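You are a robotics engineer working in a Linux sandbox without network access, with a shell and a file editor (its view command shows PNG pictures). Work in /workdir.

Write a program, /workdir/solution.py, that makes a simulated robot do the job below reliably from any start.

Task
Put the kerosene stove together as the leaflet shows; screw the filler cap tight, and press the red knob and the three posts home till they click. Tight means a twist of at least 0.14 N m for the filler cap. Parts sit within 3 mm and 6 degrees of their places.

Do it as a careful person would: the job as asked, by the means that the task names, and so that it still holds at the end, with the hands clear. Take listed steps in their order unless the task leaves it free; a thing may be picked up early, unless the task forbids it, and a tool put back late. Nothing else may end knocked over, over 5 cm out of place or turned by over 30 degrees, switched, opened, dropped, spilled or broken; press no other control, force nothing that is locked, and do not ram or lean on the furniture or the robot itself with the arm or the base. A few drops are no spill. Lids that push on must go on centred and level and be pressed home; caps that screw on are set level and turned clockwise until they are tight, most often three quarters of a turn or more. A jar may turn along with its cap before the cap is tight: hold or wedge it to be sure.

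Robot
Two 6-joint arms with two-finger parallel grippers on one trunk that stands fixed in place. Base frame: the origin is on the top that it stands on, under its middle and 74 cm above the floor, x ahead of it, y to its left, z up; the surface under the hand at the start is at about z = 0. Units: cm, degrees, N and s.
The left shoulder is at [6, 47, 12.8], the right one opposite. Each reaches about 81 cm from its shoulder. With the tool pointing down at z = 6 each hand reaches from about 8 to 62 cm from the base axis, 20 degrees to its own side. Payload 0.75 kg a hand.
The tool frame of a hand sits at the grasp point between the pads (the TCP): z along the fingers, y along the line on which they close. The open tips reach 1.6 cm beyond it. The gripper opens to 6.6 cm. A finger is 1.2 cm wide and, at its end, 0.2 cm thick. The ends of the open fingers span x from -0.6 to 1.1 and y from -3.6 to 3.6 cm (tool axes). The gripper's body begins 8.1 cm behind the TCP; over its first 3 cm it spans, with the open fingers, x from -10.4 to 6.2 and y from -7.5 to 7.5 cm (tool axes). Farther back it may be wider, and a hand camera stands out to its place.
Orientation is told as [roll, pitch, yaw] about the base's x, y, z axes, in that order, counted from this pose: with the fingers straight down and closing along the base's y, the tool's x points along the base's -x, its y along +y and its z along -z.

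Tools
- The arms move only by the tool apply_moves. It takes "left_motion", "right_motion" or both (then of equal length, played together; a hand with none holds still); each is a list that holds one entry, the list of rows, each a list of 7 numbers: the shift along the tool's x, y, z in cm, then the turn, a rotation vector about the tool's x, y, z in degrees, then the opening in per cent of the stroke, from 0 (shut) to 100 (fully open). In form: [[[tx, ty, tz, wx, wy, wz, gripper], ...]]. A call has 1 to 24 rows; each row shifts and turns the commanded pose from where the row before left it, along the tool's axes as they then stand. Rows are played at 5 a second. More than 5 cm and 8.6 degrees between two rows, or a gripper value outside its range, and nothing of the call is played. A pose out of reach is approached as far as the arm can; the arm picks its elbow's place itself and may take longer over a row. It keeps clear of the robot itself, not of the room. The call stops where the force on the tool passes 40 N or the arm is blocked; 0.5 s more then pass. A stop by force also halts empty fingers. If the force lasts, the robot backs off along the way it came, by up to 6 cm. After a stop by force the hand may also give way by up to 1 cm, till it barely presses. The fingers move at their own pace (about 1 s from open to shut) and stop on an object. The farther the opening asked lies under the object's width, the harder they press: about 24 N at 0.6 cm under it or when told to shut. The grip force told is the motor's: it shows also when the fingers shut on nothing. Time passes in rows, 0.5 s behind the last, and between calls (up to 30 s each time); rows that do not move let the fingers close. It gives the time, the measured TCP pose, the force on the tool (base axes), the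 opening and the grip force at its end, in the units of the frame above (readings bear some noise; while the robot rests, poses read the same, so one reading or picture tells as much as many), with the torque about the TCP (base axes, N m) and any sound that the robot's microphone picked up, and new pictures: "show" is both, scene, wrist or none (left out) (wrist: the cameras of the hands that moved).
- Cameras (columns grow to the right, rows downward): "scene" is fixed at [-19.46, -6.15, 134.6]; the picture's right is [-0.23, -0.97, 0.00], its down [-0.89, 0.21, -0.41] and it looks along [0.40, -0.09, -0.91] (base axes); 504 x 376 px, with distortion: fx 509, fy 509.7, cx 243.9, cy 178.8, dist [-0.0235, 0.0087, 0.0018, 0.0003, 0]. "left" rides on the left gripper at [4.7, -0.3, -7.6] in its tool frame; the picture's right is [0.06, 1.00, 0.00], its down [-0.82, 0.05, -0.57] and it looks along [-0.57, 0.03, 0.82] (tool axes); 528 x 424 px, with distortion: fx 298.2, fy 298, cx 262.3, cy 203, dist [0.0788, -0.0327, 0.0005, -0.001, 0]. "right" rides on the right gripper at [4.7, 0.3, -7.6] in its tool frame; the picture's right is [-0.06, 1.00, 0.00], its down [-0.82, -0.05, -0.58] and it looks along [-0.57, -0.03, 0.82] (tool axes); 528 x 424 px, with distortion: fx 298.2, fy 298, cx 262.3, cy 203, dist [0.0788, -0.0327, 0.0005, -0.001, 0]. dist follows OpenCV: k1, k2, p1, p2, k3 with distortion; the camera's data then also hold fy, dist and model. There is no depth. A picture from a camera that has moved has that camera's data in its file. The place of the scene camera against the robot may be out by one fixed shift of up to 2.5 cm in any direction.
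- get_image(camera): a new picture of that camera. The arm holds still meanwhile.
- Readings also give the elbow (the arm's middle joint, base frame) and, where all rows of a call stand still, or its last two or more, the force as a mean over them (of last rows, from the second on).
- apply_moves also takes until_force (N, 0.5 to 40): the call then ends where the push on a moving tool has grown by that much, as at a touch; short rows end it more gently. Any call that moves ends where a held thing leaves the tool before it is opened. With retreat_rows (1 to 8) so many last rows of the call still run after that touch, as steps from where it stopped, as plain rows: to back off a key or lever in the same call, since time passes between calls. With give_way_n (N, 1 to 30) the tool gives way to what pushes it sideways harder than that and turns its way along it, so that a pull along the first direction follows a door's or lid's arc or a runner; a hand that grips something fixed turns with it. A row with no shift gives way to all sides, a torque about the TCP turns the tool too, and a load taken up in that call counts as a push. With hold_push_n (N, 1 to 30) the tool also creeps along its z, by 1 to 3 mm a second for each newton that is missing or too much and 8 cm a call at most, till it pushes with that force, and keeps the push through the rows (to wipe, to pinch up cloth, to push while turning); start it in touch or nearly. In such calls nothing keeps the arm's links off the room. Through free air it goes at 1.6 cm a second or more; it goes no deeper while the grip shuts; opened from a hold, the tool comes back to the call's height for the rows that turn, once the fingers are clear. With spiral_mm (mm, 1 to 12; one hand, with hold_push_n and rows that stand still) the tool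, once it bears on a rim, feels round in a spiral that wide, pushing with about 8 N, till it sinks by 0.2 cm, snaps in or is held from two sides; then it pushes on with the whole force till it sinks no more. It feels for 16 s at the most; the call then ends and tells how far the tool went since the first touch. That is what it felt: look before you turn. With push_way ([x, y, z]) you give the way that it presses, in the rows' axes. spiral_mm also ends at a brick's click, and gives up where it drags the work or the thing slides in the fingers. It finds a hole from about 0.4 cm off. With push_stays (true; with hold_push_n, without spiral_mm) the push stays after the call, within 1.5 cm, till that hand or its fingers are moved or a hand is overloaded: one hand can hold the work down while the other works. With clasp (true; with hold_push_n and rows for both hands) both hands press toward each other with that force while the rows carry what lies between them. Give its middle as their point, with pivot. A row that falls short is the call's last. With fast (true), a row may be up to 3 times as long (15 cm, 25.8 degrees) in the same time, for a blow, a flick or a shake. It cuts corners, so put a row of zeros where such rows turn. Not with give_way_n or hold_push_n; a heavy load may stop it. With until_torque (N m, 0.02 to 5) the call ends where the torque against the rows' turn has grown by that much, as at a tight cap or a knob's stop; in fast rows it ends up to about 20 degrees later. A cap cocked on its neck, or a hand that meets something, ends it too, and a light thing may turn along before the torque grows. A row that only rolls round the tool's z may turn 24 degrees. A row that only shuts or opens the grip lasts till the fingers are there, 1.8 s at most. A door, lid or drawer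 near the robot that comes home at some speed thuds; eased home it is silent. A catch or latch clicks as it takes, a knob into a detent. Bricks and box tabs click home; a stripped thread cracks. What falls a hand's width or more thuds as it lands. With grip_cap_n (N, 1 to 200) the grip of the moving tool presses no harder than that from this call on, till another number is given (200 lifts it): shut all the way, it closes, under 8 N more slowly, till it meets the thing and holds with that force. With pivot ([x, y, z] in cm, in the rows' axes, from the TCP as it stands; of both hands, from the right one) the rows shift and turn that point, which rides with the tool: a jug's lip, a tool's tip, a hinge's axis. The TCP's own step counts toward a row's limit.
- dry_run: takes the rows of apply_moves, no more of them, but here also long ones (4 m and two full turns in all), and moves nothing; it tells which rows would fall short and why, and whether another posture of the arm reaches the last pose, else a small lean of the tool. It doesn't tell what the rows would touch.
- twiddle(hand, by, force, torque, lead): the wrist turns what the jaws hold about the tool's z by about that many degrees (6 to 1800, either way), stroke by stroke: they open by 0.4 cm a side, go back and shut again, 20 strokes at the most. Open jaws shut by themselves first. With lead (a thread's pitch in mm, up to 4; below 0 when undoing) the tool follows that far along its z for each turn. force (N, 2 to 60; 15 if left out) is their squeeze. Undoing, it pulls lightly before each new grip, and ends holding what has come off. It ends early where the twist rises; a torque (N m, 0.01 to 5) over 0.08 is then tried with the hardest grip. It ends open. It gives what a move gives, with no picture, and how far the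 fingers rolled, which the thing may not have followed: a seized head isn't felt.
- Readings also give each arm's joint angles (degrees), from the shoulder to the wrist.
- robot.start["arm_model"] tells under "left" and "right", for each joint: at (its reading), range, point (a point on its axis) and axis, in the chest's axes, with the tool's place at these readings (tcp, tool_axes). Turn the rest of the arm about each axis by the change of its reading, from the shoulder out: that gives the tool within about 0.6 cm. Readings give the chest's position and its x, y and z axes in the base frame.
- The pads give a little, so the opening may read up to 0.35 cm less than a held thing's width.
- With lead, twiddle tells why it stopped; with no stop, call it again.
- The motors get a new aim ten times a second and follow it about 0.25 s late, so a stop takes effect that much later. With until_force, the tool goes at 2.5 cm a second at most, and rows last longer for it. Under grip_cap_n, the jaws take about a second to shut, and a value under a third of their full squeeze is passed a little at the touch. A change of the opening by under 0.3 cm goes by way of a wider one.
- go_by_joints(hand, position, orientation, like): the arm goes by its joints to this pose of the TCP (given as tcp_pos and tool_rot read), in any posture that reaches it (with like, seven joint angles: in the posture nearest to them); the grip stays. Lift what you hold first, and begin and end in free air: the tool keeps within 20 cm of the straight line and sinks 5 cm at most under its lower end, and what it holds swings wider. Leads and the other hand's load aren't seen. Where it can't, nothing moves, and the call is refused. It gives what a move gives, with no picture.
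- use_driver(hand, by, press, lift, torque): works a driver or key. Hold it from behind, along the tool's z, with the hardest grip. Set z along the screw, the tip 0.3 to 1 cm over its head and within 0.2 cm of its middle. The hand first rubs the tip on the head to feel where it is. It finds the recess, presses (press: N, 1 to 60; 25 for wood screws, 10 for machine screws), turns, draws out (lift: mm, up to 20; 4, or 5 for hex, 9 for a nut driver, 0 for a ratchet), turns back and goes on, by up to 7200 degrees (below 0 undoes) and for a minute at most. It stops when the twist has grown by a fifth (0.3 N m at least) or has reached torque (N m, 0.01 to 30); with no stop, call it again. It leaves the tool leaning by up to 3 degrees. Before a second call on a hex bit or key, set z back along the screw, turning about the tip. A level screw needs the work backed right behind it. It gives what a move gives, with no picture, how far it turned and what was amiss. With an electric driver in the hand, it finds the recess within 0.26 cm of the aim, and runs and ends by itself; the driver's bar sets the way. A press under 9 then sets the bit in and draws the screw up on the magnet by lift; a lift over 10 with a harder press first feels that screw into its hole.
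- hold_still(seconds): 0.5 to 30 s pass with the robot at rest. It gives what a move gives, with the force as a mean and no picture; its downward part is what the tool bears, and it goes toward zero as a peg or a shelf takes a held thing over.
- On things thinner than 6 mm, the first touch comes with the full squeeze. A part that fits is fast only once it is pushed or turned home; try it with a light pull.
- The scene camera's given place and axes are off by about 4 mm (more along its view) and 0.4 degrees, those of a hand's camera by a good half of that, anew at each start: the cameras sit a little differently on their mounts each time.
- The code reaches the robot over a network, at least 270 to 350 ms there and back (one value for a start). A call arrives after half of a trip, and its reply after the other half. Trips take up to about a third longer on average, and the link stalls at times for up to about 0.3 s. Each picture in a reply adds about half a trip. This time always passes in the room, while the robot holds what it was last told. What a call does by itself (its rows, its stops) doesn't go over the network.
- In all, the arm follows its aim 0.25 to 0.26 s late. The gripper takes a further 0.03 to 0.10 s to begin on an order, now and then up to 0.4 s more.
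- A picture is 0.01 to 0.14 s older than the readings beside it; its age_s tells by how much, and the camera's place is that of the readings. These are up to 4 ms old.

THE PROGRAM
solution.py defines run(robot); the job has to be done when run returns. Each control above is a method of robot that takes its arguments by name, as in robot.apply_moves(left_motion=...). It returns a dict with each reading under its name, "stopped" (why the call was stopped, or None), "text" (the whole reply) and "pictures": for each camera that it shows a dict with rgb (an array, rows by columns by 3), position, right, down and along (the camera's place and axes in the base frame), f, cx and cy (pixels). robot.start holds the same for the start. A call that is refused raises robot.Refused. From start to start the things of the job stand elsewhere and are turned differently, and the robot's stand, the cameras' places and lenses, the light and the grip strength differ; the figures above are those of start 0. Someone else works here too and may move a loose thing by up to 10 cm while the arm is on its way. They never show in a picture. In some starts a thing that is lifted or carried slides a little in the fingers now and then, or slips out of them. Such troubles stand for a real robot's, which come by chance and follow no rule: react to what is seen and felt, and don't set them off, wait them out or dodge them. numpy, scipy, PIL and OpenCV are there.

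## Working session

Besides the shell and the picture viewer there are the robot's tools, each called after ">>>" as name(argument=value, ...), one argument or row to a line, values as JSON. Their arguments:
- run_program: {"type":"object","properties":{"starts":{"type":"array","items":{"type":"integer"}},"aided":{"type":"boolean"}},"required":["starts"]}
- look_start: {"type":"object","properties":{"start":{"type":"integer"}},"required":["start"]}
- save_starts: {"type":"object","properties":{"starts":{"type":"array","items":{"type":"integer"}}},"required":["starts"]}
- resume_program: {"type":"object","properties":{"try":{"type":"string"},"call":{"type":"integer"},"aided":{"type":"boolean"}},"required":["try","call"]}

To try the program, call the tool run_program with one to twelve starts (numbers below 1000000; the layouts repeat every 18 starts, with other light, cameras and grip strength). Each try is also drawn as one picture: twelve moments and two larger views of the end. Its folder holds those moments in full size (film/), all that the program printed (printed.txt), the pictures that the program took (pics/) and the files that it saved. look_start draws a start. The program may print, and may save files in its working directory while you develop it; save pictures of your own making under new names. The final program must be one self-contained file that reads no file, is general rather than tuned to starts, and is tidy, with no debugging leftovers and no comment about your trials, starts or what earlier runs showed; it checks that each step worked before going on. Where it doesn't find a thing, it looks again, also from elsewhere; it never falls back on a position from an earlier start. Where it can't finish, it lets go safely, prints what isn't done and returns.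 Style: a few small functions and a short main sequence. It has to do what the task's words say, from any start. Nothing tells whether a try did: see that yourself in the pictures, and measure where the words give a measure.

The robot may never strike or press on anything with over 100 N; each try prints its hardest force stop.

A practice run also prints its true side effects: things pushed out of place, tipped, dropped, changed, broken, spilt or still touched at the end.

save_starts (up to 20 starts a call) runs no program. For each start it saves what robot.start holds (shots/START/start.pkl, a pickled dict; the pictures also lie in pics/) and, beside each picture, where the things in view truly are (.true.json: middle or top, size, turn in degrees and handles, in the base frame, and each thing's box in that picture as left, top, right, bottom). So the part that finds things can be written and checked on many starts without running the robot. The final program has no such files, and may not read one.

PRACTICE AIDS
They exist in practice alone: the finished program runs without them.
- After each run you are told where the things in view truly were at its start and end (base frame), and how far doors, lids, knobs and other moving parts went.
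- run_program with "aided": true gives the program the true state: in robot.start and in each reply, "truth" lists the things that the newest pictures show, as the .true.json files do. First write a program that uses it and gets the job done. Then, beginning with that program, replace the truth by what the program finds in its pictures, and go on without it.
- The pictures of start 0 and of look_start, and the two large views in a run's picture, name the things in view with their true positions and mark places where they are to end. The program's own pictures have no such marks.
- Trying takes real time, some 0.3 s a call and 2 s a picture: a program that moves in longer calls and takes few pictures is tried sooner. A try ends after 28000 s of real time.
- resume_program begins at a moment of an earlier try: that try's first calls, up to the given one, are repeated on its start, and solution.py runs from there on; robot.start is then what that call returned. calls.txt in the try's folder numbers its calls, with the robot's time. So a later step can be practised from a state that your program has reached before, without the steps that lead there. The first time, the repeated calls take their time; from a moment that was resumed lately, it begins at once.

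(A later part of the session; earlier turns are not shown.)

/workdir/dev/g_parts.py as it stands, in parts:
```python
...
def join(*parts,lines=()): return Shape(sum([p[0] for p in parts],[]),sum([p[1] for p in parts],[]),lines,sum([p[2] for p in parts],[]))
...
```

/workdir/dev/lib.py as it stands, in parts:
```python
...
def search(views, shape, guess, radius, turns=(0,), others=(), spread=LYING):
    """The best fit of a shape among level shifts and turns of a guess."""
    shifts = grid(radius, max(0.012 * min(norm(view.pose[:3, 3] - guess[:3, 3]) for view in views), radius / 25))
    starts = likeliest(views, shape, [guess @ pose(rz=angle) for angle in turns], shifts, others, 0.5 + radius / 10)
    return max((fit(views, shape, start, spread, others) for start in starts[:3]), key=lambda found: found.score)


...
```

```bash
cd /workdir && awk '/CHECKPOINT .* post/{c++} c>=1' runs/014_start52/log.txt | grep -v "   play" | head -150 | cut -c1-230
```

```text
[474 951] CHECKPOINT 474 post
[474 951] grasp post cost 2.23 lean 24.0 heading 55.89 [21.85 -2.03  0.5 ]
[477 959] rack 0.54 385 [ 0.01 -0.06 -0.    0.04  0.    0.04] far 0.54
[477 959] found 0.56 89 [-0.06 -0.01 -0.01  0.01 -0.45 -0.  ]
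[477 959] view 107 pre post 0.56
[479 963] at grip [-0.08 -0.01 -0.12  0.16  0.14  0.01]
[480 965] closed 1.06 27.4 moved [ 0.02 -0.09  0.11 -0.06 -0.1   0.09]
[484 972] load 0.59 115 [-0.07  0.01  0.03 -0.33  1.07 -0.  ] kept 0.59 slid 0.6
[486 976] load 0.56 119 [-0.03 -0.    0.    0.08  1.    0.  ] kept 0.56 slid 0.58
[486 976] stove 0.39 221 [ 0.02  0.   -0.01 -0.01  0.01 -0.  ]
[486 976] view 108 post 0.39 221
[488 981] load 0.57 119 [-0.02 -0.   -0.01  0.08  0.42  0.  ] kept 0.57 slid 0.56
[488 981] stove 0.45 312 [ 0.08 -0.02  0.01 -0.01 -0.01 -0.02]
[488 981] view 109 post 0.45 312
[488 981] trim [ 0.33 -0.16 -0.01] tilt [-0.15 -0.15] z 1.57
[489 983] trim [ 0.22 -0.    0.02] tilt [-0.33 -0.26] z 1.58
[490 984] trim [ 0.1  -0.05  0.01] tilt [-0.32 -0.56] z 1.61
[491 986] trim [ 0.08 -0.14  0.01] tilt [-0.14 -0.55] z 1.63
[493 989] lower 0.65 0.0 rel [ 0.48  0.13  1.04  0.25 -1.24  0.02] F [1.6, 2.2, 7.1] w 1.06
[493 989] TROUBLE the post has caught on a rim
[500 1000] load 0.54 115 [ 0.   -0.    0.05  0.33 -2.01  0.01] kept 0.54 slid 0.56
[502 1004] load 0.58 115 [-0.02 -0.   -0.   -0.17  0.13  0.  ] kept 0.58 slid 0.58
[502 1004] stove 0.45 258 [ 0.    0.02  0.01 -0.   -0.    0.02]
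[502 1004] view 110 post 0.45 258
[504 1007] load 0.57 115 [-0.01  0.   -0.01  0.01  0.05 -0.  ] kept 0.57 slid 0.57
[504 1007] stove 0.43 273 [-0.01 -0.02  0.01 -0.01 -0.01  0.01]
[504 1007] view 111 post 0.43 273
[504 1007] trim [ 0.08  0.1  -0.01] tilt [-0.17  0.08] z 1.48
[505 1010] trim [ 0.04  0.04 -0.01] tilt [-0.08 -0.02] z 1.5
[506 1012] lower 0.65 0.0 rel [ 0.19 -0.07  1.1   0.11 -0.42 -0.12] F [-0.8, -1.0, 3.5] w 1.06
[507 1013] lower 0 4 rel [ 1.01  0.09  0.99  0.61 -2.12 -0.21] F [3.0, 1.4, 12.0] w 1.06
[508 1015] press 8 [1.6, -1.0, 6.3] [ 37.39 -11.07  18.01]
[509 1016] press 11 [0.7, -1.0, 10.7] [ 37.42 -11.06  18.  ]
[510 1018] press 14 [2.7, 0.8, 12.2] [ 37.5  -11.07  18.01]
[511 1019] press 17 [1.5, -0.4, 14.8] [ 37.59 -11.13  17.61]
[512 1021] press 20 [1.5, 0.3, 15.5] [ 37.66 -11.18  17.37]
[513 1022] press 23 [2.6, 1.9, 18.6] [ 37.88 -11.3   17.15]
[514 1024] press 26 [3.5, 4.7, 16.3] [ 37.79 -11.19  15.84]
[514 1024] TROUBLE the post has not clicked
[521 1034] load 0.43 101 [-0.07  0.    0.29 -0.2  -9.23 -0.01] kept 0.37 slid 0.43
[523 1039] load 0.44 101 [-0.03  0.   -0.   -0.1   0.08  0.  ] kept 0.44 slid 0.47
[523 1039] stove 0.42 163 [ 0.03 -0.01 -0.   -0.01  0.01  0.  ]
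[523 1039] view 112 post 0.42 163
[525 1042] load 0.43 101 [-0.02  0.    0.01  0.03 -0.14  0.  ] kept 0.43 slid 0.46
[525 1042] stove 0.48 202 [-0.04  0.    0.01 -0.02 -0.   -0.  ]
[525 1042] view 113 post 0.48 202
[525 1042] trim [-0.09  0.02 -0.  ] tilt [-0.   -0.03] z 1.75
[526 1044] trim [-0.05  0.06  0.  ] tilt [-0.09  0.07] z 1.74
[527 1046] trim [-0.    0.13  0.  ] tilt [-0.18  0.17] z 1.74
[528 1047] trim [-0.    0.12  0.  ] tilt [-0.18  0.17] z 1.75
[530 1050] lower 0.65 0.0 rel [ 0.08  0.    0.69 -0.18  0.15 -0.3 ] F [0.4, 0.4, 0.2] w 1.06
[531 1052] lower 0 4 rel [-0.07 -0.16 -0.42 -0.53  0.33 -0.51] F [0.1, 0.8, 1.0] w 1.06
[532 1053] press 8 [0.7, 0.5, 5.1] [ 36.59 -11.07  15.99]
[533 1055] press 11 [-0.8, -1.0, 10.8] [ 36.57 -11.01  15.98]
[534 1056] press 14 [-0.7, -0.8, 13.5] [ 36.6  -10.98  15.97]
[535 1058] press 17 [0.2, 0.2, 15.5] [ 36.68 -10.95  15.94]
[536 1059] press 20 [1.1, 0.9, 17.5] [ 36.75 -10.96  15.9 ]
[537 1060] press 23 [1.9, 2.0, 20.9] [ 36.81 -10.93  15.75]
[538 1062] press 26 [1.3, 2.3, 20.6] [ 36.79 -10.99  15.24]
[538 1062] TROUBLE the post has not clicked
[545 1074] load 0.44 102 [-0.03  0.01  0.03  0.2  -0.07 -0.03] kept 0.44 slid 0.46
[545 1074] stove 0.6 86 [-0.02 -0.07  0.01  0.   -0.01 -0.  ]
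[545 1074] view 114 post 0.60 86
[547 1079] load 0.43 101 [ 0.   -0.    0.04 -0.04 -0.68  0.02] kept 0.43 slid 0.42
[547 1079] stove 0.53 354 [ 0.    0.06  0.03 -0.07 -0.02 -0.  ]
[547 1079] view 115 post 0.53 354
[549 1083] load 0.42 101 [-0.01  0.    0.02  0.02 -0.12 -0.01] kept 0.42 slid 0.42
[549 1083] stove 0.55 274 [ 0.01 -0.04 -0.02  0.02  0.   -0.  ]
[549 1083] view 116 post 0.55 274
[549 1083] trim [ 0.13 -0.14  0.01] tilt [-0.11  0.23] z 1.61
[550 1085] trim [0.11 0.06 0.02] tilt [-0.52 -0.09] z 1.63
[551 1086] trim [0.11 0.05 0.01] tilt [-0.52 -0.09] z 1.63
[552 1088] trim [0.13 0.09 0.01] tilt [-0.6  -0.09] z 1.72
[554 1090] lower 0.65 0.0 rel [-0.07  0.16  0.77 -0.69 -0.1  -0.25] F [-0.2, 0.8, 1.2] w 1.06
[555 1092] lower 0 4 rel [-0.02 -0.03  0.08 -0.86 -0.02 -0.16] F [0.7, 1.5, 0.6] w 1.06
[556 1094] press 8 [0.2, -0.3, -0.2] [ 36.6  -10.9   16.12]
[557 1095] press 11 [-1.2, -0.2, 4.0] [ 36.55 -10.94  15.26]
[558 1096] press 14 [-1.3, -1.4, 12.6] [ 36.62 -10.94  15.24]
[559 1098] press 17 [-0.1, 1.7, 16.5] [ 36.67 -10.9   15.23]
[560 1100] press 20 [1.1, 3.1, 19.6] [ 36.76 -10.89  15.18]
[561 1101] press 23 [0.1, -1.2, 18.8] [ 36.78 -10.94  15.15]
[562 1103] press 26 [0.9, 1.8, 20.6] [ 36.81 -10.94  14.86]
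[562 1103] TROUBLE the post has not clicked
[569 1113] load 0.44 101 [ 0.01  0.    0.03  0.12 -0.8  -0.01] kept 0.44 slid 0.44
[571 1117] load 0.42 99 [ 0.02 -0.   -0.02 -0.11 -0.91  0.01] kept 0.42 slid 0.43
[571 1117] stove 0.52 343 [-0.    0.04  0.03 -0.05 -0.02  0.  ]
[571 1117] view 117 post 0.52 343
[573 1121] load 0.42 99 [-0.    0.   -0.02 -0.03 -0.33 -0.  ] kept 0.42 slid 0.43
[573 1121] stove 0.52 281 [ 0.01 -0.04 -0.02  0.    0.   -0.  ]
[573 1121] view 118 post 0.52 281
[573 1121] trim [-0.06 -0.14 -0.  ] tilt [-0.02  0.37] z 1.65
[574 1123] trim [0.03 0.05 0.  ] tilt [-0.43  0.35] z 1.63
[575 1125] lower 0.65 0.0 rel [-0.04  0.15  0.77 -0.27  0.45  0.36] F [0.0, 0.5, 1.1] w 1.06
[576 1126] lower 0 4 rel [-0.08  0.04  0.02 -0.44  0.54  0.55] F [0.3, 1.7, 1.4] w 1.06
[577 1128] press 8 [0.0, -1.1, 0.6] [ 36.64 -10.87  15.96]
[578 1129] press 11 [-0.3, -0.4, 0.2] [ 36.55 -10.98  14.96]
[579 1131] press 14 [-0.9, -0.9, 13.6] [ 36.67 -11.02  14.83]
[580 1132] press 17 [0.2, 1.2, 16.8] [ 36.68 -11.03  14.83]
[581 1134] press 20 [1.0, 3.3, 19.3] [ 36.7  -11.03  14.83]
[582 1135] press 23 [-1.4, -0.6, 19.3] [ 36.72 -11.04  14.82]
[583 1137] press 26 [1.8, 1.6, 21.0] [ 36.83 -11.06  14.45]
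[583 1137] TROUBLE the post has not clicked
[590 1148] load 0.4 97 [ 0.02 -0.   -0.02  0.58 -0.78  0.01] kept 0.4 slid 0.38
[592 1152] load 0.41 97 [ 0.01 -0.    0.02  0.08 -0.69  0.02] kept 0.41 slid 0.44
[592 1152] stove 0.51 343 [ 0.02  0.01 -0.   -0.   -0.02  0.  ]
[592 1152] view 119 post 0.51 343
[594 1155] load 0.41 96 [ 0.01 -0.    0.   -0.05 -0.69  0.01] kept 0.41 slid 0.44
[594 1155] stove 0.52 257 [ 0.   -0.01 -0.01  0.   -0.01 -0.  ]
[594 1155] view 120 post 0.52 257
[594 1155] trim [ 0.05 -0.07 -0.  ] tilt [0.17 0.84] z 1.53
[595 1158] trim [0.05 0.02 0.  ] tilt [0.01 0.74] z 1.56
[596 1159] lower 0.65 0.0 rel [-0.05  0.1   0.85  0.17  0.74  0.2 ] F [0.4, 0.0, 1.5] w 1.06
[597 1161] lower 0 4 rel [-0.12 -0.04 -0.06 -0.07  0.82  0.32] F [0.6, -0.2, 1.1] w 1.06
[598 1162] press 8 [-1.0, 0.2, -0.1] [ 36.64 -11.04  15.49]
[599 1164] press 11 [-0.8, -0.1, 1.1] [ 36.6  -11.08  14.56]
[600 1166] press 14 [0.5, 2.9, 12.0] [ 36.52 -11.05  14.49]
[601 1167] press 17 [0.1, 2.3, 15.9] [ 36.53 -11.04  14.48]
[602 1169] press 20 [1.2, 2.0, 19.3] [ 36.55 -11.02  14.47]
[603 1170] press 23 [-0.3, 0.7, 20.3] [ 36.57 -11.    14.46]
[604 1172] press 26 [-0.4, -1.0, 20.5] [ 36.61 -11.01  13.9 ]
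[604 1172] TROUBLE the post has not clicked
[611 1182] load 0.4 95 [ 0.02  0.    0.03  0.42 -0.77 -0.  ] kept 0.4 slid 0.41
[613 1186] load 0.42 95 [-0.   -0.    0.01 -0.09 -0.55  0.  ] kept 0.42 slid 0.46
[613 1186] stove 0.5 317 [-0.03  0.03  0.03 -0.05 -0.03 -0.  ]
[613 1186] view 121 post 0.50 317
[615 1190] load 0.43 95 [-0.01 -0.    0.02 -0.03 -0.46  0.01] kept 0.43 slid 0.46
[615 1190] stove 0.49 289 [ 0.03 -0.02  0.01 -0.02 -0.02 -0.  ]
[615 1190] view 122 post 0.49 289
[615 1190] trim [-0.06 -0.15 -0.01] tilt [0.34 0.53] z 1.81
[616 1192] trim [-0.01  0.03 -0.  ] tilt [0.03 0.42] z 1.8
[617 1194] lower 0.65 0.0 rel [-0.05  0.06  0.74  0.26  0.52 -0.15] F [0.8, 0.3, 0.8] w 1.06
[618 1195] lower 0 4 rel [-0.07 -0.16 -0.35 -0.13  0.6  -0.16] F [-0.2, -0.3, 0.4] w 1.06
[619 1197] press 8 [1.3, -0.3, 0.1] [ 36.57 -11.05  15.35]
[620 1198] press 11 [-0.5, -0.2, 1.9] [ 36.4  -11.24  14.24]
[621 1200] press 14 [-1.3, -1.3, 7.6] [ 36.37 -11.21  13.92]
[622 1201] press 17 [-0.6, 0.4, 17.2] [ 36.51 -11.23  13.89]
[623 1203] press 20 [0.7, 2.7, 18.9] [ 36.55 -11.24  13.88]
[624 1204] press 23 [0.9, 1.8, 18.6] [ 36.56 -11.24  13.88]
[625 1206] press 26 [0.5, 1.2, 22.8] [ 36.55 -11.21  13.67]
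[625 1206] TROUBLE the post has not clicked
[632 1216] load 0.44 94 [ 0.01  0.    0.01 -0.01 -0.43 -0.01] kept 0.44 slid 0.45
[634 1220] load 0.43 94 [-0.01  0.    0.02 -0.06 -0.38 -0.  ] kept 0.43 slid 0.43
[634 1220] stove 0.51 316 [-0.02  0.02  0.04 -0.05 -0.04  0.  ]
[634 1220] view 123 post 0.51 316
[636 1224] load 0.41 94 [-0.   -0.    0.01 -0.05 -0.45  0.  ] kept 0.41 slid 0.45
[636 1224] stove 0.49 275 [ 0.   -0.05 -0.   -0.    0.01 -0.  ]
[636 1224] view 124 post 0.49 275
[636 1224] trim [ 0.23 -0.23 -0.01] tilt [0.12 0.47] z 1.74
[637 1226] trim [ 0.14 -0.07  0.  ] tilt [-0.02  0.06] z 1.77
[638 1227] trim [ 0.12 -0.07  0.  ] tilt [-0.02  0.06] z 1.78
```

```bash
cd /workdir && awk '/CHECKPOINT .* post/{c++} c>=2' runs/014_start50/log.txt | grep -v "   play" | head -110 | cut -c1-230
```

```text
[590 1157] CHECKPOINT 590 post
[590 1157] grasp post cost 1.35 lean 16.0 heading 60.52 [33.24  4.81  0.5 ]
[592 1164]   >> apply_moves stops so far: 1, the hardest at 56 N
[593 1165]   >> apply_moves stops so far: 1, the hardest at 56 N
[593 1165] rack 0.58 312 [ 0.01 -0.09 -0.01 -0.03 -0.02 -0.05] far 0.58
[593 1165] found 0.61 113 [-0.07 -0.06 -0.01 -0.06 -0.11  0.  ]
[593 1165] view 126 pre post 0.61
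[594 1167]   >> apply_moves stops so far: 1, the hardest at 56 N
[595 1169]   >> apply_moves stops so far: 1, the hardest at 56 N
[595 1169] at grip [-0.12  0.02 -0.12  0.06 -0.18 -0.13]
[596 1171]   >> apply_moves stops so far: 1, the hardest at 56 N
[596 1171] closed 1.09 23.0 moved [ 0.2  -0.02  0.4  -0.05  0.21  0.11]
[597 1173]   >> apply_moves stops so far: 1, the hardest at 56 N
[599 1178]   >> apply_moves stops so far: 1, the hardest at 56 N
[600 1179]   >> apply_moves stops so far: 1, the hardest at 56 N
[600 1179] load 0.6 131 [-0.06 -0.    0.35  0.13  1.59 -0.  ] kept 0.52 slid 0.6
[600 1179] stove 0.59 924 [-0.05 -0.01  0.03 -0.03 -0.03 -0.03]
[600 1179] view 127 post 0.59 924
[601 1183]   >> apply_moves stops so far: 1, the hardest at 56 N
[602 1184]   >> apply_moves stops so far: 1, the hardest at 56 N
[602 1184] load 0.67 131 [-0.    0.01  0.    0.03 -0.01  0.  ] kept 0.67 slid 0.67
[602 1184] stove 0.46 505 [ 0.01 -0.02 -0.04 -0.02 -0.    0.05]
[602 1184] view 128 post 0.46 505
[603 1187]   >> apply_moves stops so far: 1, the hardest at 56 N
[604 1188]   >> apply_moves stops so far: 1, the hardest at 56 N
[604 1188] load 0.69 131 [-0.03  0.    0.09 -0.02 -0.34  0.  ] kept 0.69 slid 0.69
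[604 1188] stove 0.44 521 [-0.01 -0.01 -0.04  0.01 -0.02  0.47]
[604 1188] view 129 post 0.44 521
[604 1188] trim [ 0.15 -0.19  0.02] tilt [0.17 0.48] z 1.81
[605 1190]   >> apply_moves stops so far: 1, the hardest at 56 N
[605 1190] trim [-0.    0.11  0.02] tilt [-0.4   0.25] z 1.79
[606 1192]   >> apply_moves stops so far: 1, the hardest at 56 N
[606 1192] trim [ 0.01 -0.09  0.01] tilt [-0.1   0.27] z 1.79
[607 1193]   >> apply_moves stops so far: 1, the hardest at 56 N
[607 1193] trim [ 0.07 -0.02 -0.01] tilt [-0.29  0.36] z 1.8
[608 1194]   >> apply_moves stops so far: 1, the hardest at 56 N
[609 1196]   >> apply_moves stops so far: 1, the hardest at 56 N
[609 1196] lower 0.65 0.0 rel [ 0.1   0.04  0.8  -0.18  0.04  0.34] F [1.0, -0.4, 1.9] w 1.09
[610 1198]   >> apply_moves heard: snap | stops so far: 1, the hardest at 56 N
[610 1198] lower 0 4 rel [-0.05  0.17  0.08  0.11 -0.06  0.78] F [-1.4, 0.3, 10.2] w 1.09
[611 1200]   >> apply_moves stops so far: 1, the hardest at 56 N
[612 1201]   >> apply_moves stops so far: 1, the hardest at 56 N
[613 1203]   >> apply_moves stops so far: 1, the hardest at 56 N
[614 1204]   >> apply_moves stops so far: 1, the hardest at 56 N
[614 1204] stove 0.52 1199 [-0.02  0.03  0.   -0.05 -0.05 -0.17]
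[614 1204] view 130 post 0.52 1199
[614 1204] check 0.74 116 [-0.01  0.07 -0.03 -0.15 -0.69  0.  ]
[614 1204] view 131 check 0.74
[614 1204] truth [('stove tank', 33.0, -18.1, 0.0, 0, -90.0), ('steel post', 24.9, -18.1, 5.0, 0, 33.0)]
[614 1204] CHECKPOINT 614 post
[614 1204] grasp post cost 2.63 lean 32.0 heading 60.47 [33.2  10.71  0.5 ]
[616 1212]   >> apply_moves stops so far: 1, the hardest at 56 N
[617 1213]   >> apply_moves stops so far: 1, the hardest at 56 N
[617 1213] rack 0.44 75 [-0.51  0.24 -0.    0.    0.   -4.17] far 0.43
[617 1213] found 0.42 76 [-0.16  0.01 -0.    0.02  0.   -0.  ]
[617 1213] view 132 pre post 0.42
[618 1215]   >> apply_moves stops so far: 1, the hardest at 56 N
[619 1216]   >> apply_moves stops so far: 1, the hardest at 56 N
[619 1216] at grip [ 0.05 -0.09  0.12 -0.08  0.1   0.19]
[620 1219]   >> apply_moves stops so far: 1, the hardest at 56 N
[620 1219] closed 1.09 23.5 moved [ 0.05 -0.04  0.08  0.05 -0.01 -0.08]
[621 1221]   >> apply_moves stops so far: 1, the hardest at 56 N
[623 1227]   >> apply_moves stops so far: 1, the hardest at 56 N
[624 1228]   >> apply_moves stops so far: 1, the hardest at 56 N
[624 1228] load 0.54 99 [-0.18  0.    0.05 -0.43 -1.56  0.  ] kept 0.48 slid 0.54
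[624 1228] stove 0.61 293 [ 0.02 -0.    0.01 -0.    0.01 -0.2 ]
[624 1228] view 133 post 0.61 293
[625 1232]   >> apply_moves stops so far: 1, the hardest at 56 N
[626 1233]   >> apply_moves stops so far: 1, the hardest at 56 N
[626 1233] load 0.57 99 [-0.04  0.01 -0.01 -0.05  0.43 -0.02] kept 0.57 slid 0.58
[626 1233] stove 0.58 347 [-0.01 -0.07  0.02  0.   -0.02 -0.  ]
[626 1233] view 134 post 0.58 347
[627 1235]   >> apply_moves stops so far: 1, the hardest at 56 N
[628 1236]   >> apply_moves stops so far: 1, the hardest at 56 N
[628 1236] load 0.57 100 [-0.03 -0.   -0.01  0.04  0.04  0.  ] kept 0.57 slid 0.58
[628 1236] stove 0.58 219 [ 0.   -0.01  0.03 -0.01 -0.01 -0.  ]
[628 1236] view 135 post 0.58 219
[628 1236] trim [ 0.04 -0.14 -0.03] tilt [ 0.04 -0.11] z 1.63
[629 1238]   >> apply_moves stops so far: 1, the hardest at 56 N
[629 1238] trim [ 0.03  0.12 -0.01] tilt [-0.07  0.3 ] z 1.51
[630 1240]   >> apply_moves stops so far: 1, the hardest at 56 N
[630 1240] trim [ 0.02  0.11 -0.01] tilt [-0.07  0.3 ] z 1.52
[631 1241]   >> apply_moves stops so far: 1, the hardest at 56 N
[631 1241] trim [ 0.02  0.11 -0.01] tilt [-0.07  0.3 ] z 1.52
[632 1242]   >> apply_moves stops so far: 1, the hardest at 56 N
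[633 1244]   >> apply_moves stops so far: 1, the hardest at 56 N
[633 1244] lower 0.65 0.0 rel [ 0.22 -0.08  1.17 -0.6  -0.45  0.18] F [-0.2, -1.1, 7.6] w 1.09
[633 1244] TROUBLE the post has caught on a rim
[634 1246]   >> apply_moves stops so far: 1, the hardest at 56 N
[635 1248]   >> apply_moves stops so far: 1, the hardest at 56 N
[637 1250]   >> apply_moves stops so far: 1, the hardest at 56 N
[639 1253]   >> apply_moves stops so far: 1, the hardest at 56 N
[640 1254]   >> apply_moves stops so far: 1, the hardest at 56 N
[640 1254] load 0.51 99 [-0.01 -0.    0.02 -0.01 -0.87 -0.  ] kept 0.51 slid 0.53
[640 1254] stove 0.61 319 [ 0.01  0.06  0.02 -0.02  0.01 -0.11]
[640 1254] view 136 post 0.61 319
[641 1258]   >> apply_moves stops so far: 1, the hardest at 56 N
[642 1259]   >> apply_moves stops so far: 1, the hardest at 56 N
[642 1259] load 0.57 99 [-0.01 -0.   -0.01  0.07 -0.51  0.01] kept 0.57 slid 0.56
[642 1259] stove 0.59 373 [-0.03 -0.05  0.    0.01 -0.02 -0.  ]
[642 1259] view 137 post 0.59 373
[643 1262]   >> apply_moves stops so far: 1, the hardest at 56 N
[644 1263]   >> apply_moves stops so far: 1, the hardest at 56 N
[644 1263] load 0.57 99 [-0.01 -0.   -0.    0.04 -0.02  0.  ] kept 0.57 slid 0.58
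[644 1263] stove 0.55 231 [-0.02  0.03  0.01 -0.02  0.   -0.  ]
[644 1263] view 138 post 0.55 231
[644 1263] trim [ 0.01 -0.01 -0.01] tilt [ 0.13 -0.03] z 1.66
[645 1266]   >> apply_moves stops so far: 1, the hardest at 56 N
[645 1266] lower 0.65 0.0 rel [ 0.39 -0.02  1.19 -0.12 -0.96  0.14] F [-0.5, 0.0, 5.8] w 1.09
[645 1266] TROUBLE the post has caught on a rim
```

```bash
cd /workdir && for s in 44 45 46 47 48 49; do echo "== $s"; grep -E "TROUBLE" runs/013_start$s/log.txt | cut -d' ' -f3- | sort | uniq -c; done; cat ov.py; cat dev/replay.py; python3 ov.py 014_start50 1 2 2 135-138
```

```text
== 44
      8 TROUBLE the tube has caught on a rim
== 45
      1 TROUBLE the arm was stopped
      1 TROUBLE the fingers missed the tube
      2 TROUBLE the tube does not sit in its place
      2 TROUBLE the tube has caught on a rim
      1 TROUBLE the tube has not gone home
      1 TROUBLE the tube was not found
== 46
== 47
      1 TROUBLE the arm was stopped
      7 TROUBLE the narrow sleeve is not where it was
      1 TROUBLE the tube has caught on a rim
== 48
      1 TROUBLE the knob has caught on a rim
== 49
      1 TROUBLE the knob is not where it was
      4 TROUBLE the knob was not found
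      1 TROUBLE the plate has not gone home
import sys,cv2,numpy as np
# ov.py run scale ncols n... -> v/a.png   (n may be run:n)
run=sys.argv[1]; s=float(sys.argv[2]); n=int(sys.argv[3]); ims=[]
for a in sys.argv[4:]:
    if ':' in a: run,a=a.split(':')
    lo,_,hi=a.partition('-')
    for k in range(int(lo),int(hi or lo)+1):
        im=cv2.imread(f'/workdir/runs/{run}/ov/{k:03d}.jpg')
        if im is not None: ims.append(cv2.resize(im,(int(1056*s),int(848*s)),interpolation=cv2.INTER_AREA))
while len(ims)%n: ims.append(ims[0]*0)
cv2.imwrite('/workdir/v/a.png',np.vstack([np.hstack(ims[i:i+n]) for i in range(0,len(ims),n)]))
# replay.Run(name).view(n) -> View of overlay n (with .items); .job(call) -> Job at last checkpoint before call
import sys,pickle,glob,os; sys.path.insert(0,'/workdir/dev')
import lib
from lib import *
lib.note=lambda *a:None; lib.note_view=lambda *a,**k:None; lib.note_views=lambda *a:None
class Run:
    def __init__(s,name):
        s.dir=f'/workdir/runs/{name}'; s.log=pickle.load(open(s.dir+'/log.pkl','rb'))
        files=[f for f in sorted(glob.glob(s.dir+'/pics/*.png')) if not os.path.basename(f).startswith('000')]
        calls=[e for e in s.log if 'r' in e and e['r'].get('pictures')]
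        assert len(files)==len(calls),(len(files),len(calls))
        s.pics={e['call']:(f,e) for f,e in zip(files,calls)}; s.views={e['n']:e for e in s.log if 'view' in e}
    def view(s,n):
        e=s.views[n]; call=e['call']
        if e['view']=='survey':
            call=min(s.pics,key=lambda c:norm(np.subtract(list(s.pics[c][1]['r']['pictures'].values())[0]['position'],e['pose'][:3,3]))+(1e3 if c>call else (call-c)*.002))
        f,c=s.pics[call]
        v=View(dict(list(c['r']['pictures'].values())[0],rgb=cv2.imread(f)[...,::-1].copy())); v.pose=e['pose']; v.free=np.unpackbits(e['free']).reshape(v.free.shape).astype(bool)
        v.items=e['items']; v.name=e['view']; v.call=call; v.reply=c['r']; return v
    def job(s,call):
        k=max(c for c in (int(os.path.basename(f)[:-4]) for f in glob.glob(s.dir+'/cp/*.pkl')) if c<call)
        return restore(None,f'{s.dir}/cp/{k}.pkl')
def show(ims,n=3,scale=.5):
    ims=[cv2.resize(i,None,fx=scale,fy=scale,interpolation=cv2.INTER_AREA) for i in ims]
    while len(ims)%n: ims.append(ims[0]*0)
    cv2.imwrite('/workdir/v/a.png',np.vstack([np.hstack(ims[i:i+n]) for i in range(0,len(ims),n)]))
```

View /workdir/v/a.png

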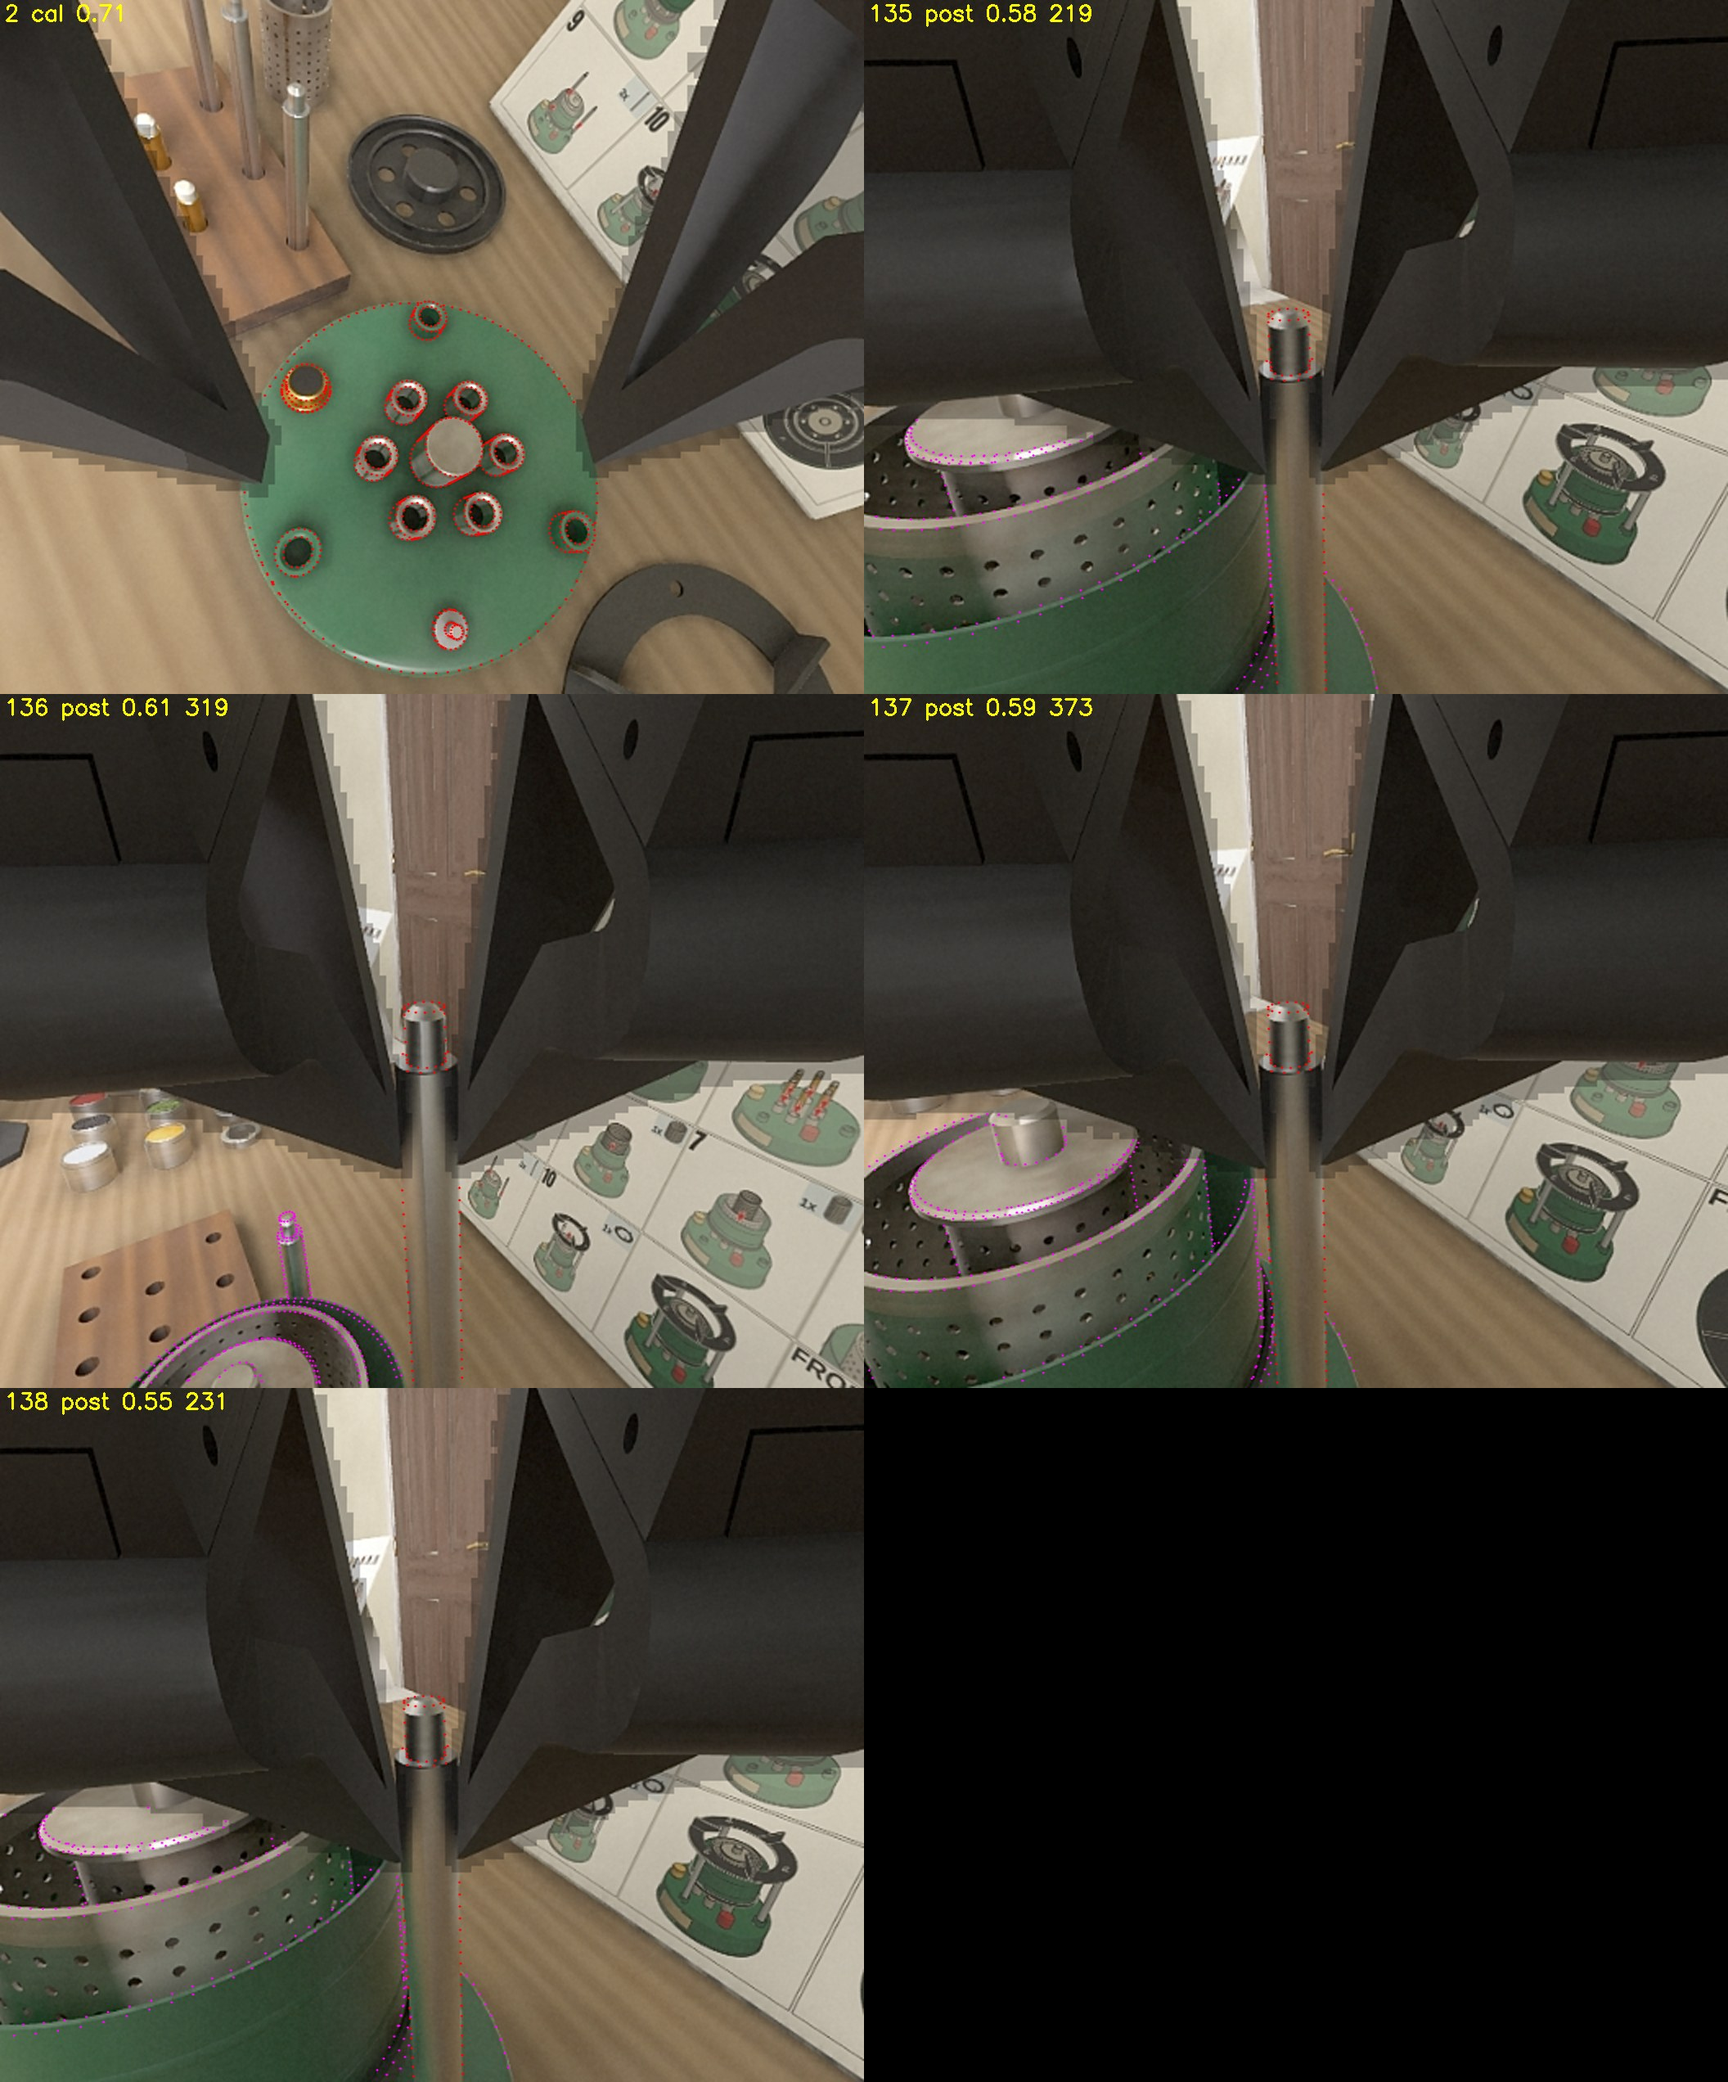

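```bash
cd /workdir && cat > dev/ins.py <<'EOF'
import re,sys,glob
# ins.py runglob partname: one line for each insertion attempt
for f in sorted(glob.glob(f'/workdir/runs/{sys.argv[1]}/log.txt')):
    name=None; loads=[]; trim=None; out=[]
    for l in open(f):
        l=l.rstrip()
        m=re.search(r'\] grasp (.*) cost (\S+) lean (\S+)',l)
        if m: name,lean=m[1],m[3]; loads=[]
        if name!=sys.argv[2]: continue
        m=re.search(r'\] load (\S+) \d+ \[(.*?)\]',l)
        if m: v=[float(x) for x in m[2].split()]; loads.append(f'{v[0]:.2f},{v[2]:.2f},{v[4]:.1f}')
        m=re.search(r'\] trim \[(.*?)\]',l)
        if m: trim=[float(x) for x in m[1].split()][:2]
        m=re.search(r'\[(\d+) .*\] lower (\S+) (\S+) rel \[(.*?)\] F \[(.*?)\]',l)
        if m:
            v=[float(x) for x in m[4].split()]
            if loads: print(f'\n{f.split("/")[-2][4:]} c{m[1]} L{lean} loads {" ".join(loads)} trim {trim}',end=''); loads=[]
            print(f' | {v[0]:.2f} {v[1]:.2f} {v[2]:.2f} F{m[5].split(",")[2].strip()}',end='')
        if 'TROUBLE' in l: print(' XX',l.split('TROUBLE')[1][-14:],end='')
print()
EOF
python3 dev/ins.py '014*' post; python3 dev/ins.py '013*' post
```

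```text
start50 c547 L24.0 loads -0.07,0.00,0.9 -0.02,-0.05,0.5 -0.02,-0.01,-0.0 trim [0.02, 0.03] | 0.16 0.09 1.06 F6.3 XX aught on a rim
start50 c561 L24.0 loads -0.02,0.03,-1.2 -0.01,-0.04,-0.0 -0.02,-0.00,0.1 trim [0.04, -0.01] | 0.25 0.08 1.05 F6.8 XX aught on a rim
start50 c573 L24.0 loads -0.02,0.09,-0.6 -0.02,0.04,-1.0 -0.01,0.02,0.1 trim [-0.01, 0.05] | 0.38 0.07 1.15 F6.5 XX aught on a rim
start50 c585 L24.0 loads 0.01,0.01,-1.3 -0.00,-0.02,-0.3 -0.02,-0.00,-0.1 trim [-0.05, 0.01] | 0.25 -0.09 0.89 F4.5 | 0.20 -0.26 -0.02 F9.7
start50 c609 L16.0 loads -0.06,0.35,1.6 -0.00,0.00,-0.0 -0.03,0.09,-0.3 trim [0.07, -0.02] | 0.10 0.04 0.80 F1.9 | -0.05 0.17 0.08 F10.2
start50 c633 L32.0 loads -0.18,0.05,-1.6 -0.04,-0.01,0.4 -0.03,-0.01,0.0 trim [0.02, 0.11] | 0.22 -0.08 1.17 F7.6 XX aught on a rim
start50 c645 L32.0 loads -0.01,0.02,-0.9 -0.01,-0.01,-0.5 -0.01,-0.00,-0.0 trim [0.01, -0.01] | 0.39 -0.02 1.19 F5.8 XX aught on a rim
start50 c657 L32.0 loads -0.00,0.01,-0.9 -0.00,-0.00,-0.3 -0.00,-0.00,-0.2 trim [0.01, 0.04] | 0.33 0.00 1.20 F6.8 XX aught on a rim
start50 c671 L32.0 loads -0.01,0.01,-0.3 -0.01,-0.00,-0.5 -0.01,-0.00,-0.3 trim [0.0, 0.02] | 0.31 -0.27 1.23 F12.3 XX aught on a rim
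start50 c684 L32.0 loads -0.02,0.02,-0.7 0.00,-0.01,-0.7 0.01,0.01,-0.2 trim [-0.01, -0.06] | 0.22 -0.29 1.21 F10.8 XX aught on a rim
start50 c699 L32.0 loads 0.00,0.02,-0.2 0.02,0.00,-0.4 0.01,0.00,-0.3 trim [0.05, 0.0] | 0.15 -0.14 1.22 F10.1 XX aught on a rim
start50 c712 L32.0 loads -0.01,0.01,-0.2 0.01,-0.00,-0.5 -0.00,-0.00,-0.2 trim [-0.02, 0.04] | 0.31 -0.29 1.22 F11.5 XX aught on a rim
start50 c726 L32.0 loads 0.00,0.02,-0.3 0.03,0.01,-0.8 -0.05,-0.16,-2.2 -0.01,-0.00,-0.3 trim [-0.01, 0.06] | 0.16 -0.17 1.07 F7.5 XX aught on a rim
start50 c742 L32.0 loads -0.01,0.02,-0.1 0.00,-0.00,-0.5 0.01,-0.00,-0.5 trim [-0.05, -0.05] | 0.15 -0.11 1.07 F6.4 XX aught on a rim
start50 c754 L32.0 loads -0.02,0.02,0.0 0.00,-0.01,-0.7 -0.01,-0.00,-0.5 trim [-0.02, 0.04] | 0.19 -0.15 1.06 F5.9 XX aught on a rim
start51 c503 L24.0 loads -0.01,-0.03,0.1 0.01,-0.02,-0.3 -0.03,0.00,0.6 trim [0.05, -0.02] | -0.00 0.06 0.80 F2.2 | 0.03 0.02 -0.15 F5.2
start51 c524 L16.0 loads -0.07,0.10,1.1 -0.02,-0.02,-0.1 -0.01,-0.01,-0.1 trim [0.04, -0.01] | 0.02 0.04 0.59 F1.7 | -0.08 0.11 -0.02 F11.0
start51 c549 L24.0 loads -0.20,0.23,0.1 -0.01,-0.01,-0.7 -0.01,-0.01,-0.3 trim [0.13, 0.12] | 0.06 -0.12 1.23 F9.8 XX aught on a rim
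start51 c562 L24.0 loads -0.05,-0.02,0.1 0.00,0.01,-0.7 -0.01,-0.02,-0.6 trim [0.04, 0.0] | 0.31 -0.22 1.17 F11.4 XX aught on a rim
start51 c577 L24.0 loads -0.04,0.01,-0.7 0.00,0.00,-0.7 0.00,-0.01,-0.7 trim [-0.06, -0.01] | 0.06 -0.26 1.15 F9.0 XX aught on a rim
start51 c593 L24.0 loads -0.03,-0.00,0.2 -0.00,-0.00,-0.6 0.00,0.00,-0.6 trim [-0.1, 0.02] | 0.35 -0.12 1.19 F9.3 XX aught on a rim
start51 c609 L24.0 loads -0.02,0.01,-0.3 0.00,0.01,-0.6 0.02,0.01,-0.4 trim [0.11, 0.09] | 0.16 -0.22 1.14 F8.5 XX aught on a rim
start51 c623 L24.0 loads -0.02,0.01,-0.1 0.01,0.01,-0.7 0.01,-0.01,-0.6 trim [0.04, 0.04] | 0.12 -0.26 1.15 F9.3 XX aught on a rim
start51 c639 L24.0 loads -0.02,0.02,-0.5 0.00,0.01,-0.1 0.00,0.00,-0.2 trim [0.09, 0.07] | 0.07 -0.14 1.15 F8.8 XX aught on a rim
start51 c654 L24.0 loads -0.02,-0.01,-0.0 0.02,-0.01,-1.0 -0.00,0.02,-0.1 trim [0.02, -0.01] | 0.23 -0.20 1.15 F10.7 XX aught on a rim
start51 c669 L24.0 loads -0.03,-0.01,0.3 -0.00,0.04,-0.6 0.02,-0.02,-0.1 trim [-0.03, 0.01] | 0.10 0.04 0.71 F-1.3 | 0.10 0.04 -0.04 F5.7
start52 c493 L24.0 loads -0.07,0.03,1.1 -0.03,0.00,1.0 -0.02,-0.01,0.4 trim [0.08, -0.14] | 0.48 0.13 1.04 F7.1 XX aught on a rim
start52 c506 L24.0 loads 0.00,0.05,-2.0 -0.02,-0.00,0.1 -0.01,-0.01,0.1 trim [0.04, 0.04] | 0.19 -0.07 1.10 F3.5 | 1.01 0.09 0.99 F12.0 XX as not clicked
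start52 c530 L24.0 loads -0.07,0.29,-9.2 -0.03,-0.00,0.1 -0.02,0.01,-0.1 trim [-0.0, 0.12] | 0.08 0.00 0.69 F0.2 | -0.07 -0.16 -0.42 F1.0 XX as not clicked
start52 c554 L24.0 loads -0.03,0.03,-0.1 0.00,0.04,-0.7 -0.01,0.02,-0.1 trim [0.13, 0.09] | -0.07 0.16 0.77 F1.2 | -0.02 -0.03 0.08 F0.6 XX as not clicked
start52 c575 L24.0 loads 0.01,0.03,-0.8 0.02,-0.02,-0.9 -0.00,-0.02,-0.3 trim [0.03, 0.05] | -0.04 0.15 0.77 F1.1 | -0.08 0.04 0.02 F1.4 XX as not clicked
start52 c596 L24.0 loads 0.02,-0.02,-0.8 0.01,0.02,-0.7 0.01,0.00,-0.7 trim [0.05, 0.02] | -0.05 0.10 0.85 F1.5 | -0.12 -0.04 -0.06 F1.1 XX as not clicked
start52 c617 L24.0 loads 0.02,0.03,-0.8 -0.00,0.01,-0.6 -0.01,0.02,-0.5 trim [-0.01, 0.03] | -0.05 0.06 0.74 F0.8 | -0.07 -0.16 -0.35 F0.4 XX as not clicked
start52 c641 L24.0 loads 0.01,0.01,-0.4 -0.01,0.02,-0.4 -0.00,0.01,-0.5 trim [0.11, -0.07] | -0.17 0.11 0.64 F0.8 | -0.13 -0.07 -0.16 F0.4 XX as not clicked
start52 c665 L24.0 loads 0.01,0.01,-0.6 -0.01,-0.00,-0.3 -0.01,0.01,-0.4 trim [-0.05, -0.05] | -0.04 0.13 0.66 F0.1 | -0.05 0.05 -0.12 F0.9 XX as not clicked
start52 c689 L24.0 loads -0.00,0.02,-0.3 -0.00,-0.01,-0.3 -0.00,0.02,-0.3 trim [-0.05, -0.08] | -0.06 0.12 0.71 F0.6 | -0.09 -0.01 -0.21 F1.1 XX as not clicked
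start53 c493 L16.0 loads -0.04,0.11,0.3 -0.02,0.04,-0.2 -0.01,0.04,-0.1 trim [0.0, -0.02] | -0.02 0.04 0.73 F0.3 | 0.02 0.07 -0.04 F3.5
start53 c514 L16.0 loads 0.03,0.01,0.3 0.02,0.01,0.1 0.01,0.02,0.0 trim [0.01, 0.03] | 0.06 0.01 0.73 F0.7 | 0.03 -0.01 -0.11 F4.4
start53 c539 L24.0 loads -0.01,0.06,-0.2 -0.01,-0.01,-0.1 0.00,-0.00,-0.1 trim [0.08, -0.02] | -0.02 -0.04 0.87 F5.6 XX aught on a rim
start53 c555 L24.0 loads 0.00,0.01,-0.3 0.00,-0.02,-0.1 0.00,-0.00,-0.2 trim [-0.1, 0.01] | -0.10 0.06 0.67 F0.9 | -0.08 0.03 -0.13 F4.6
start55 c541 L8.0 loads 0.03,0.02,1.0 0.03,0.03,0.1 0.01,0.03,0.1 trim [0.06, 0.06] | 0.05 -0.02 0.85 F5.2 XX aught on a rim
start55 c557 L8.0 loads 0.01,0.01,-0.1 0.01,0.03,-0.1 0.02,0.01,0.2 trim [0.05, -0.07] | 0.01 0.09 0.87 F7.8 XX aught on a rim
start55 c572 L8.0 loads -0.00,-0.00,-0.2 0.01,-0.01,0.0 0.01,0.02,0.1 trim [0.03, -0.03] | 0.00 -0.11 0.73 F1.6 | -0.14 -0.11 -0.04 F8.0
start55 c593 L8.0 loads -0.05,0.08,0.3 -0.00,0.01,0.0 0.00,0.03,0.0 trim [0.05, 0.01] | 0.06 -0.02 0.78 F1.9 | -0.05 -0.06 -0.01 F4.3
start55 c619 L8.0 loads -0.03,0.07,-0.5 -0.03,0.05,-0.3 0.02,-0.04,0.2 trim [-0.09, 0.18] | -0.12 -0.21 0.97 F7.3 XX aught on a rim
start55 c635 L8.0 loads -0.01,0.06,-0.3 0.01,0.01,0.1 0.01,0.01,0.1 trim [0.15, 0.03] | 0.07 -0.13 0.85 F5.7 | 0.14 0.03 -0.10 F6.9

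start44 c596 L8.0 loads 0.11,0.07,-1.0 0.01,-0.01,-0.0 0.00,-0.01,-0.1 trim [0.14, 0.06] | 0.12 -0.06 0.68 F1.0 | 0.00 -0.12 0.07 F10.2
start44 c617 L16.0 loads 0.02,0.04,-1.4 0.00,0.01,0.1 -0.01,0.01,-0.1 trim [0.04, 0.03] | 0.04 -0.05 0.61 F1.9 | -0.04 -0.02 0.08 F9.7
start44 c639 L24.0 loads 0.01,0.05,-1.4 -0.01,0.02,-1.5 0.01,0.00,0.1 trim [-0.04, -0.01] | 0.13 -0.05 0.82 F1.3 | -0.06 -0.11 0.21 F12.0
start46 c485 L16.0 loads -0.09,-0.02,-1.1 0.00,0.00,0.1 -0.00,0.01,-0.0 trim [-0.01, 0.06] | 0.01 -0.07 0.80 F1.1 | -0.03 -0.15 -0.01 F2.9
start46 c506 L16.0 loads -0.05,-0.05,-0.6 -0.03,-0.02,0.1 -0.01,-0.01,0.0 trim [-0.01, 0.05] | 0.04 -0.01 0.63 F0.7 | 0.09 0.06 -0.01 F6.6
start46 c529 L32.0 loads -0.00,0.02,-0.3 -0.04,-0.03,-0.1 -0.02,0.00,-0.3 trim [-0.0, -0.02] | 0.02 -0.11 0.91 F4.3 | -0.05 -0.07 -0.01 F6.4
start48 c453 L8.0 loads -0.01,-0.01,-0.6 0.01,-0.02,-0.1 0.01,-0.02,-0.1 trim [0.12, 0.14] | 0.04 -0.01 0.63 F0.3 | -0.07 -0.03 0.00 F12.3
start48 c474 L8.0 loads 0.04,0.03,-1.3 -0.01,0.01,-0.1 -0.00,0.01,0.0 trim [-0.02, 0.02] | 0.10 0.11 0.64 F2.0 | 0.07 0.08 0.08 F5.5
start48 c499 L8.0 loads -0.02,-0.02,-1.0 -0.01,0.02,-0.0 -0.00,0.00,0.1 trim [0.08, 0.02] | 0.06 -0.01 0.68 F0.8 | -0.11 0.00 0.02 F6.3
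start49 c817 L16.0 loads -0.04,0.01,-0.9 -0.01,0.02,0.0 -0.01,0.01,-0.0 trim [0.1, 0.02] | 0.10 0.03 0.84 F1.9 | 0.05 -0.01 -0.02 F5.0
start49 c840 L8.0 loads -0.01,-0.02,-0.4 -0.02,0.00,0.0 -0.01,0.00,0.1 trim [0.03, 0.01] | -0.08 -0.04 0.67 F1.2 | -0.03 -0.00 0.06 F3.2
start49 c864 L24.0 loads -0.07,-0.02,-0.1 -0.01,0.00,0.1 -0.00,0.02,0.0 trim [0.11, 0.11] | -0.09 0.01 0.82 F0.0 | -0.05 -0.07 0.02 F7.0
```

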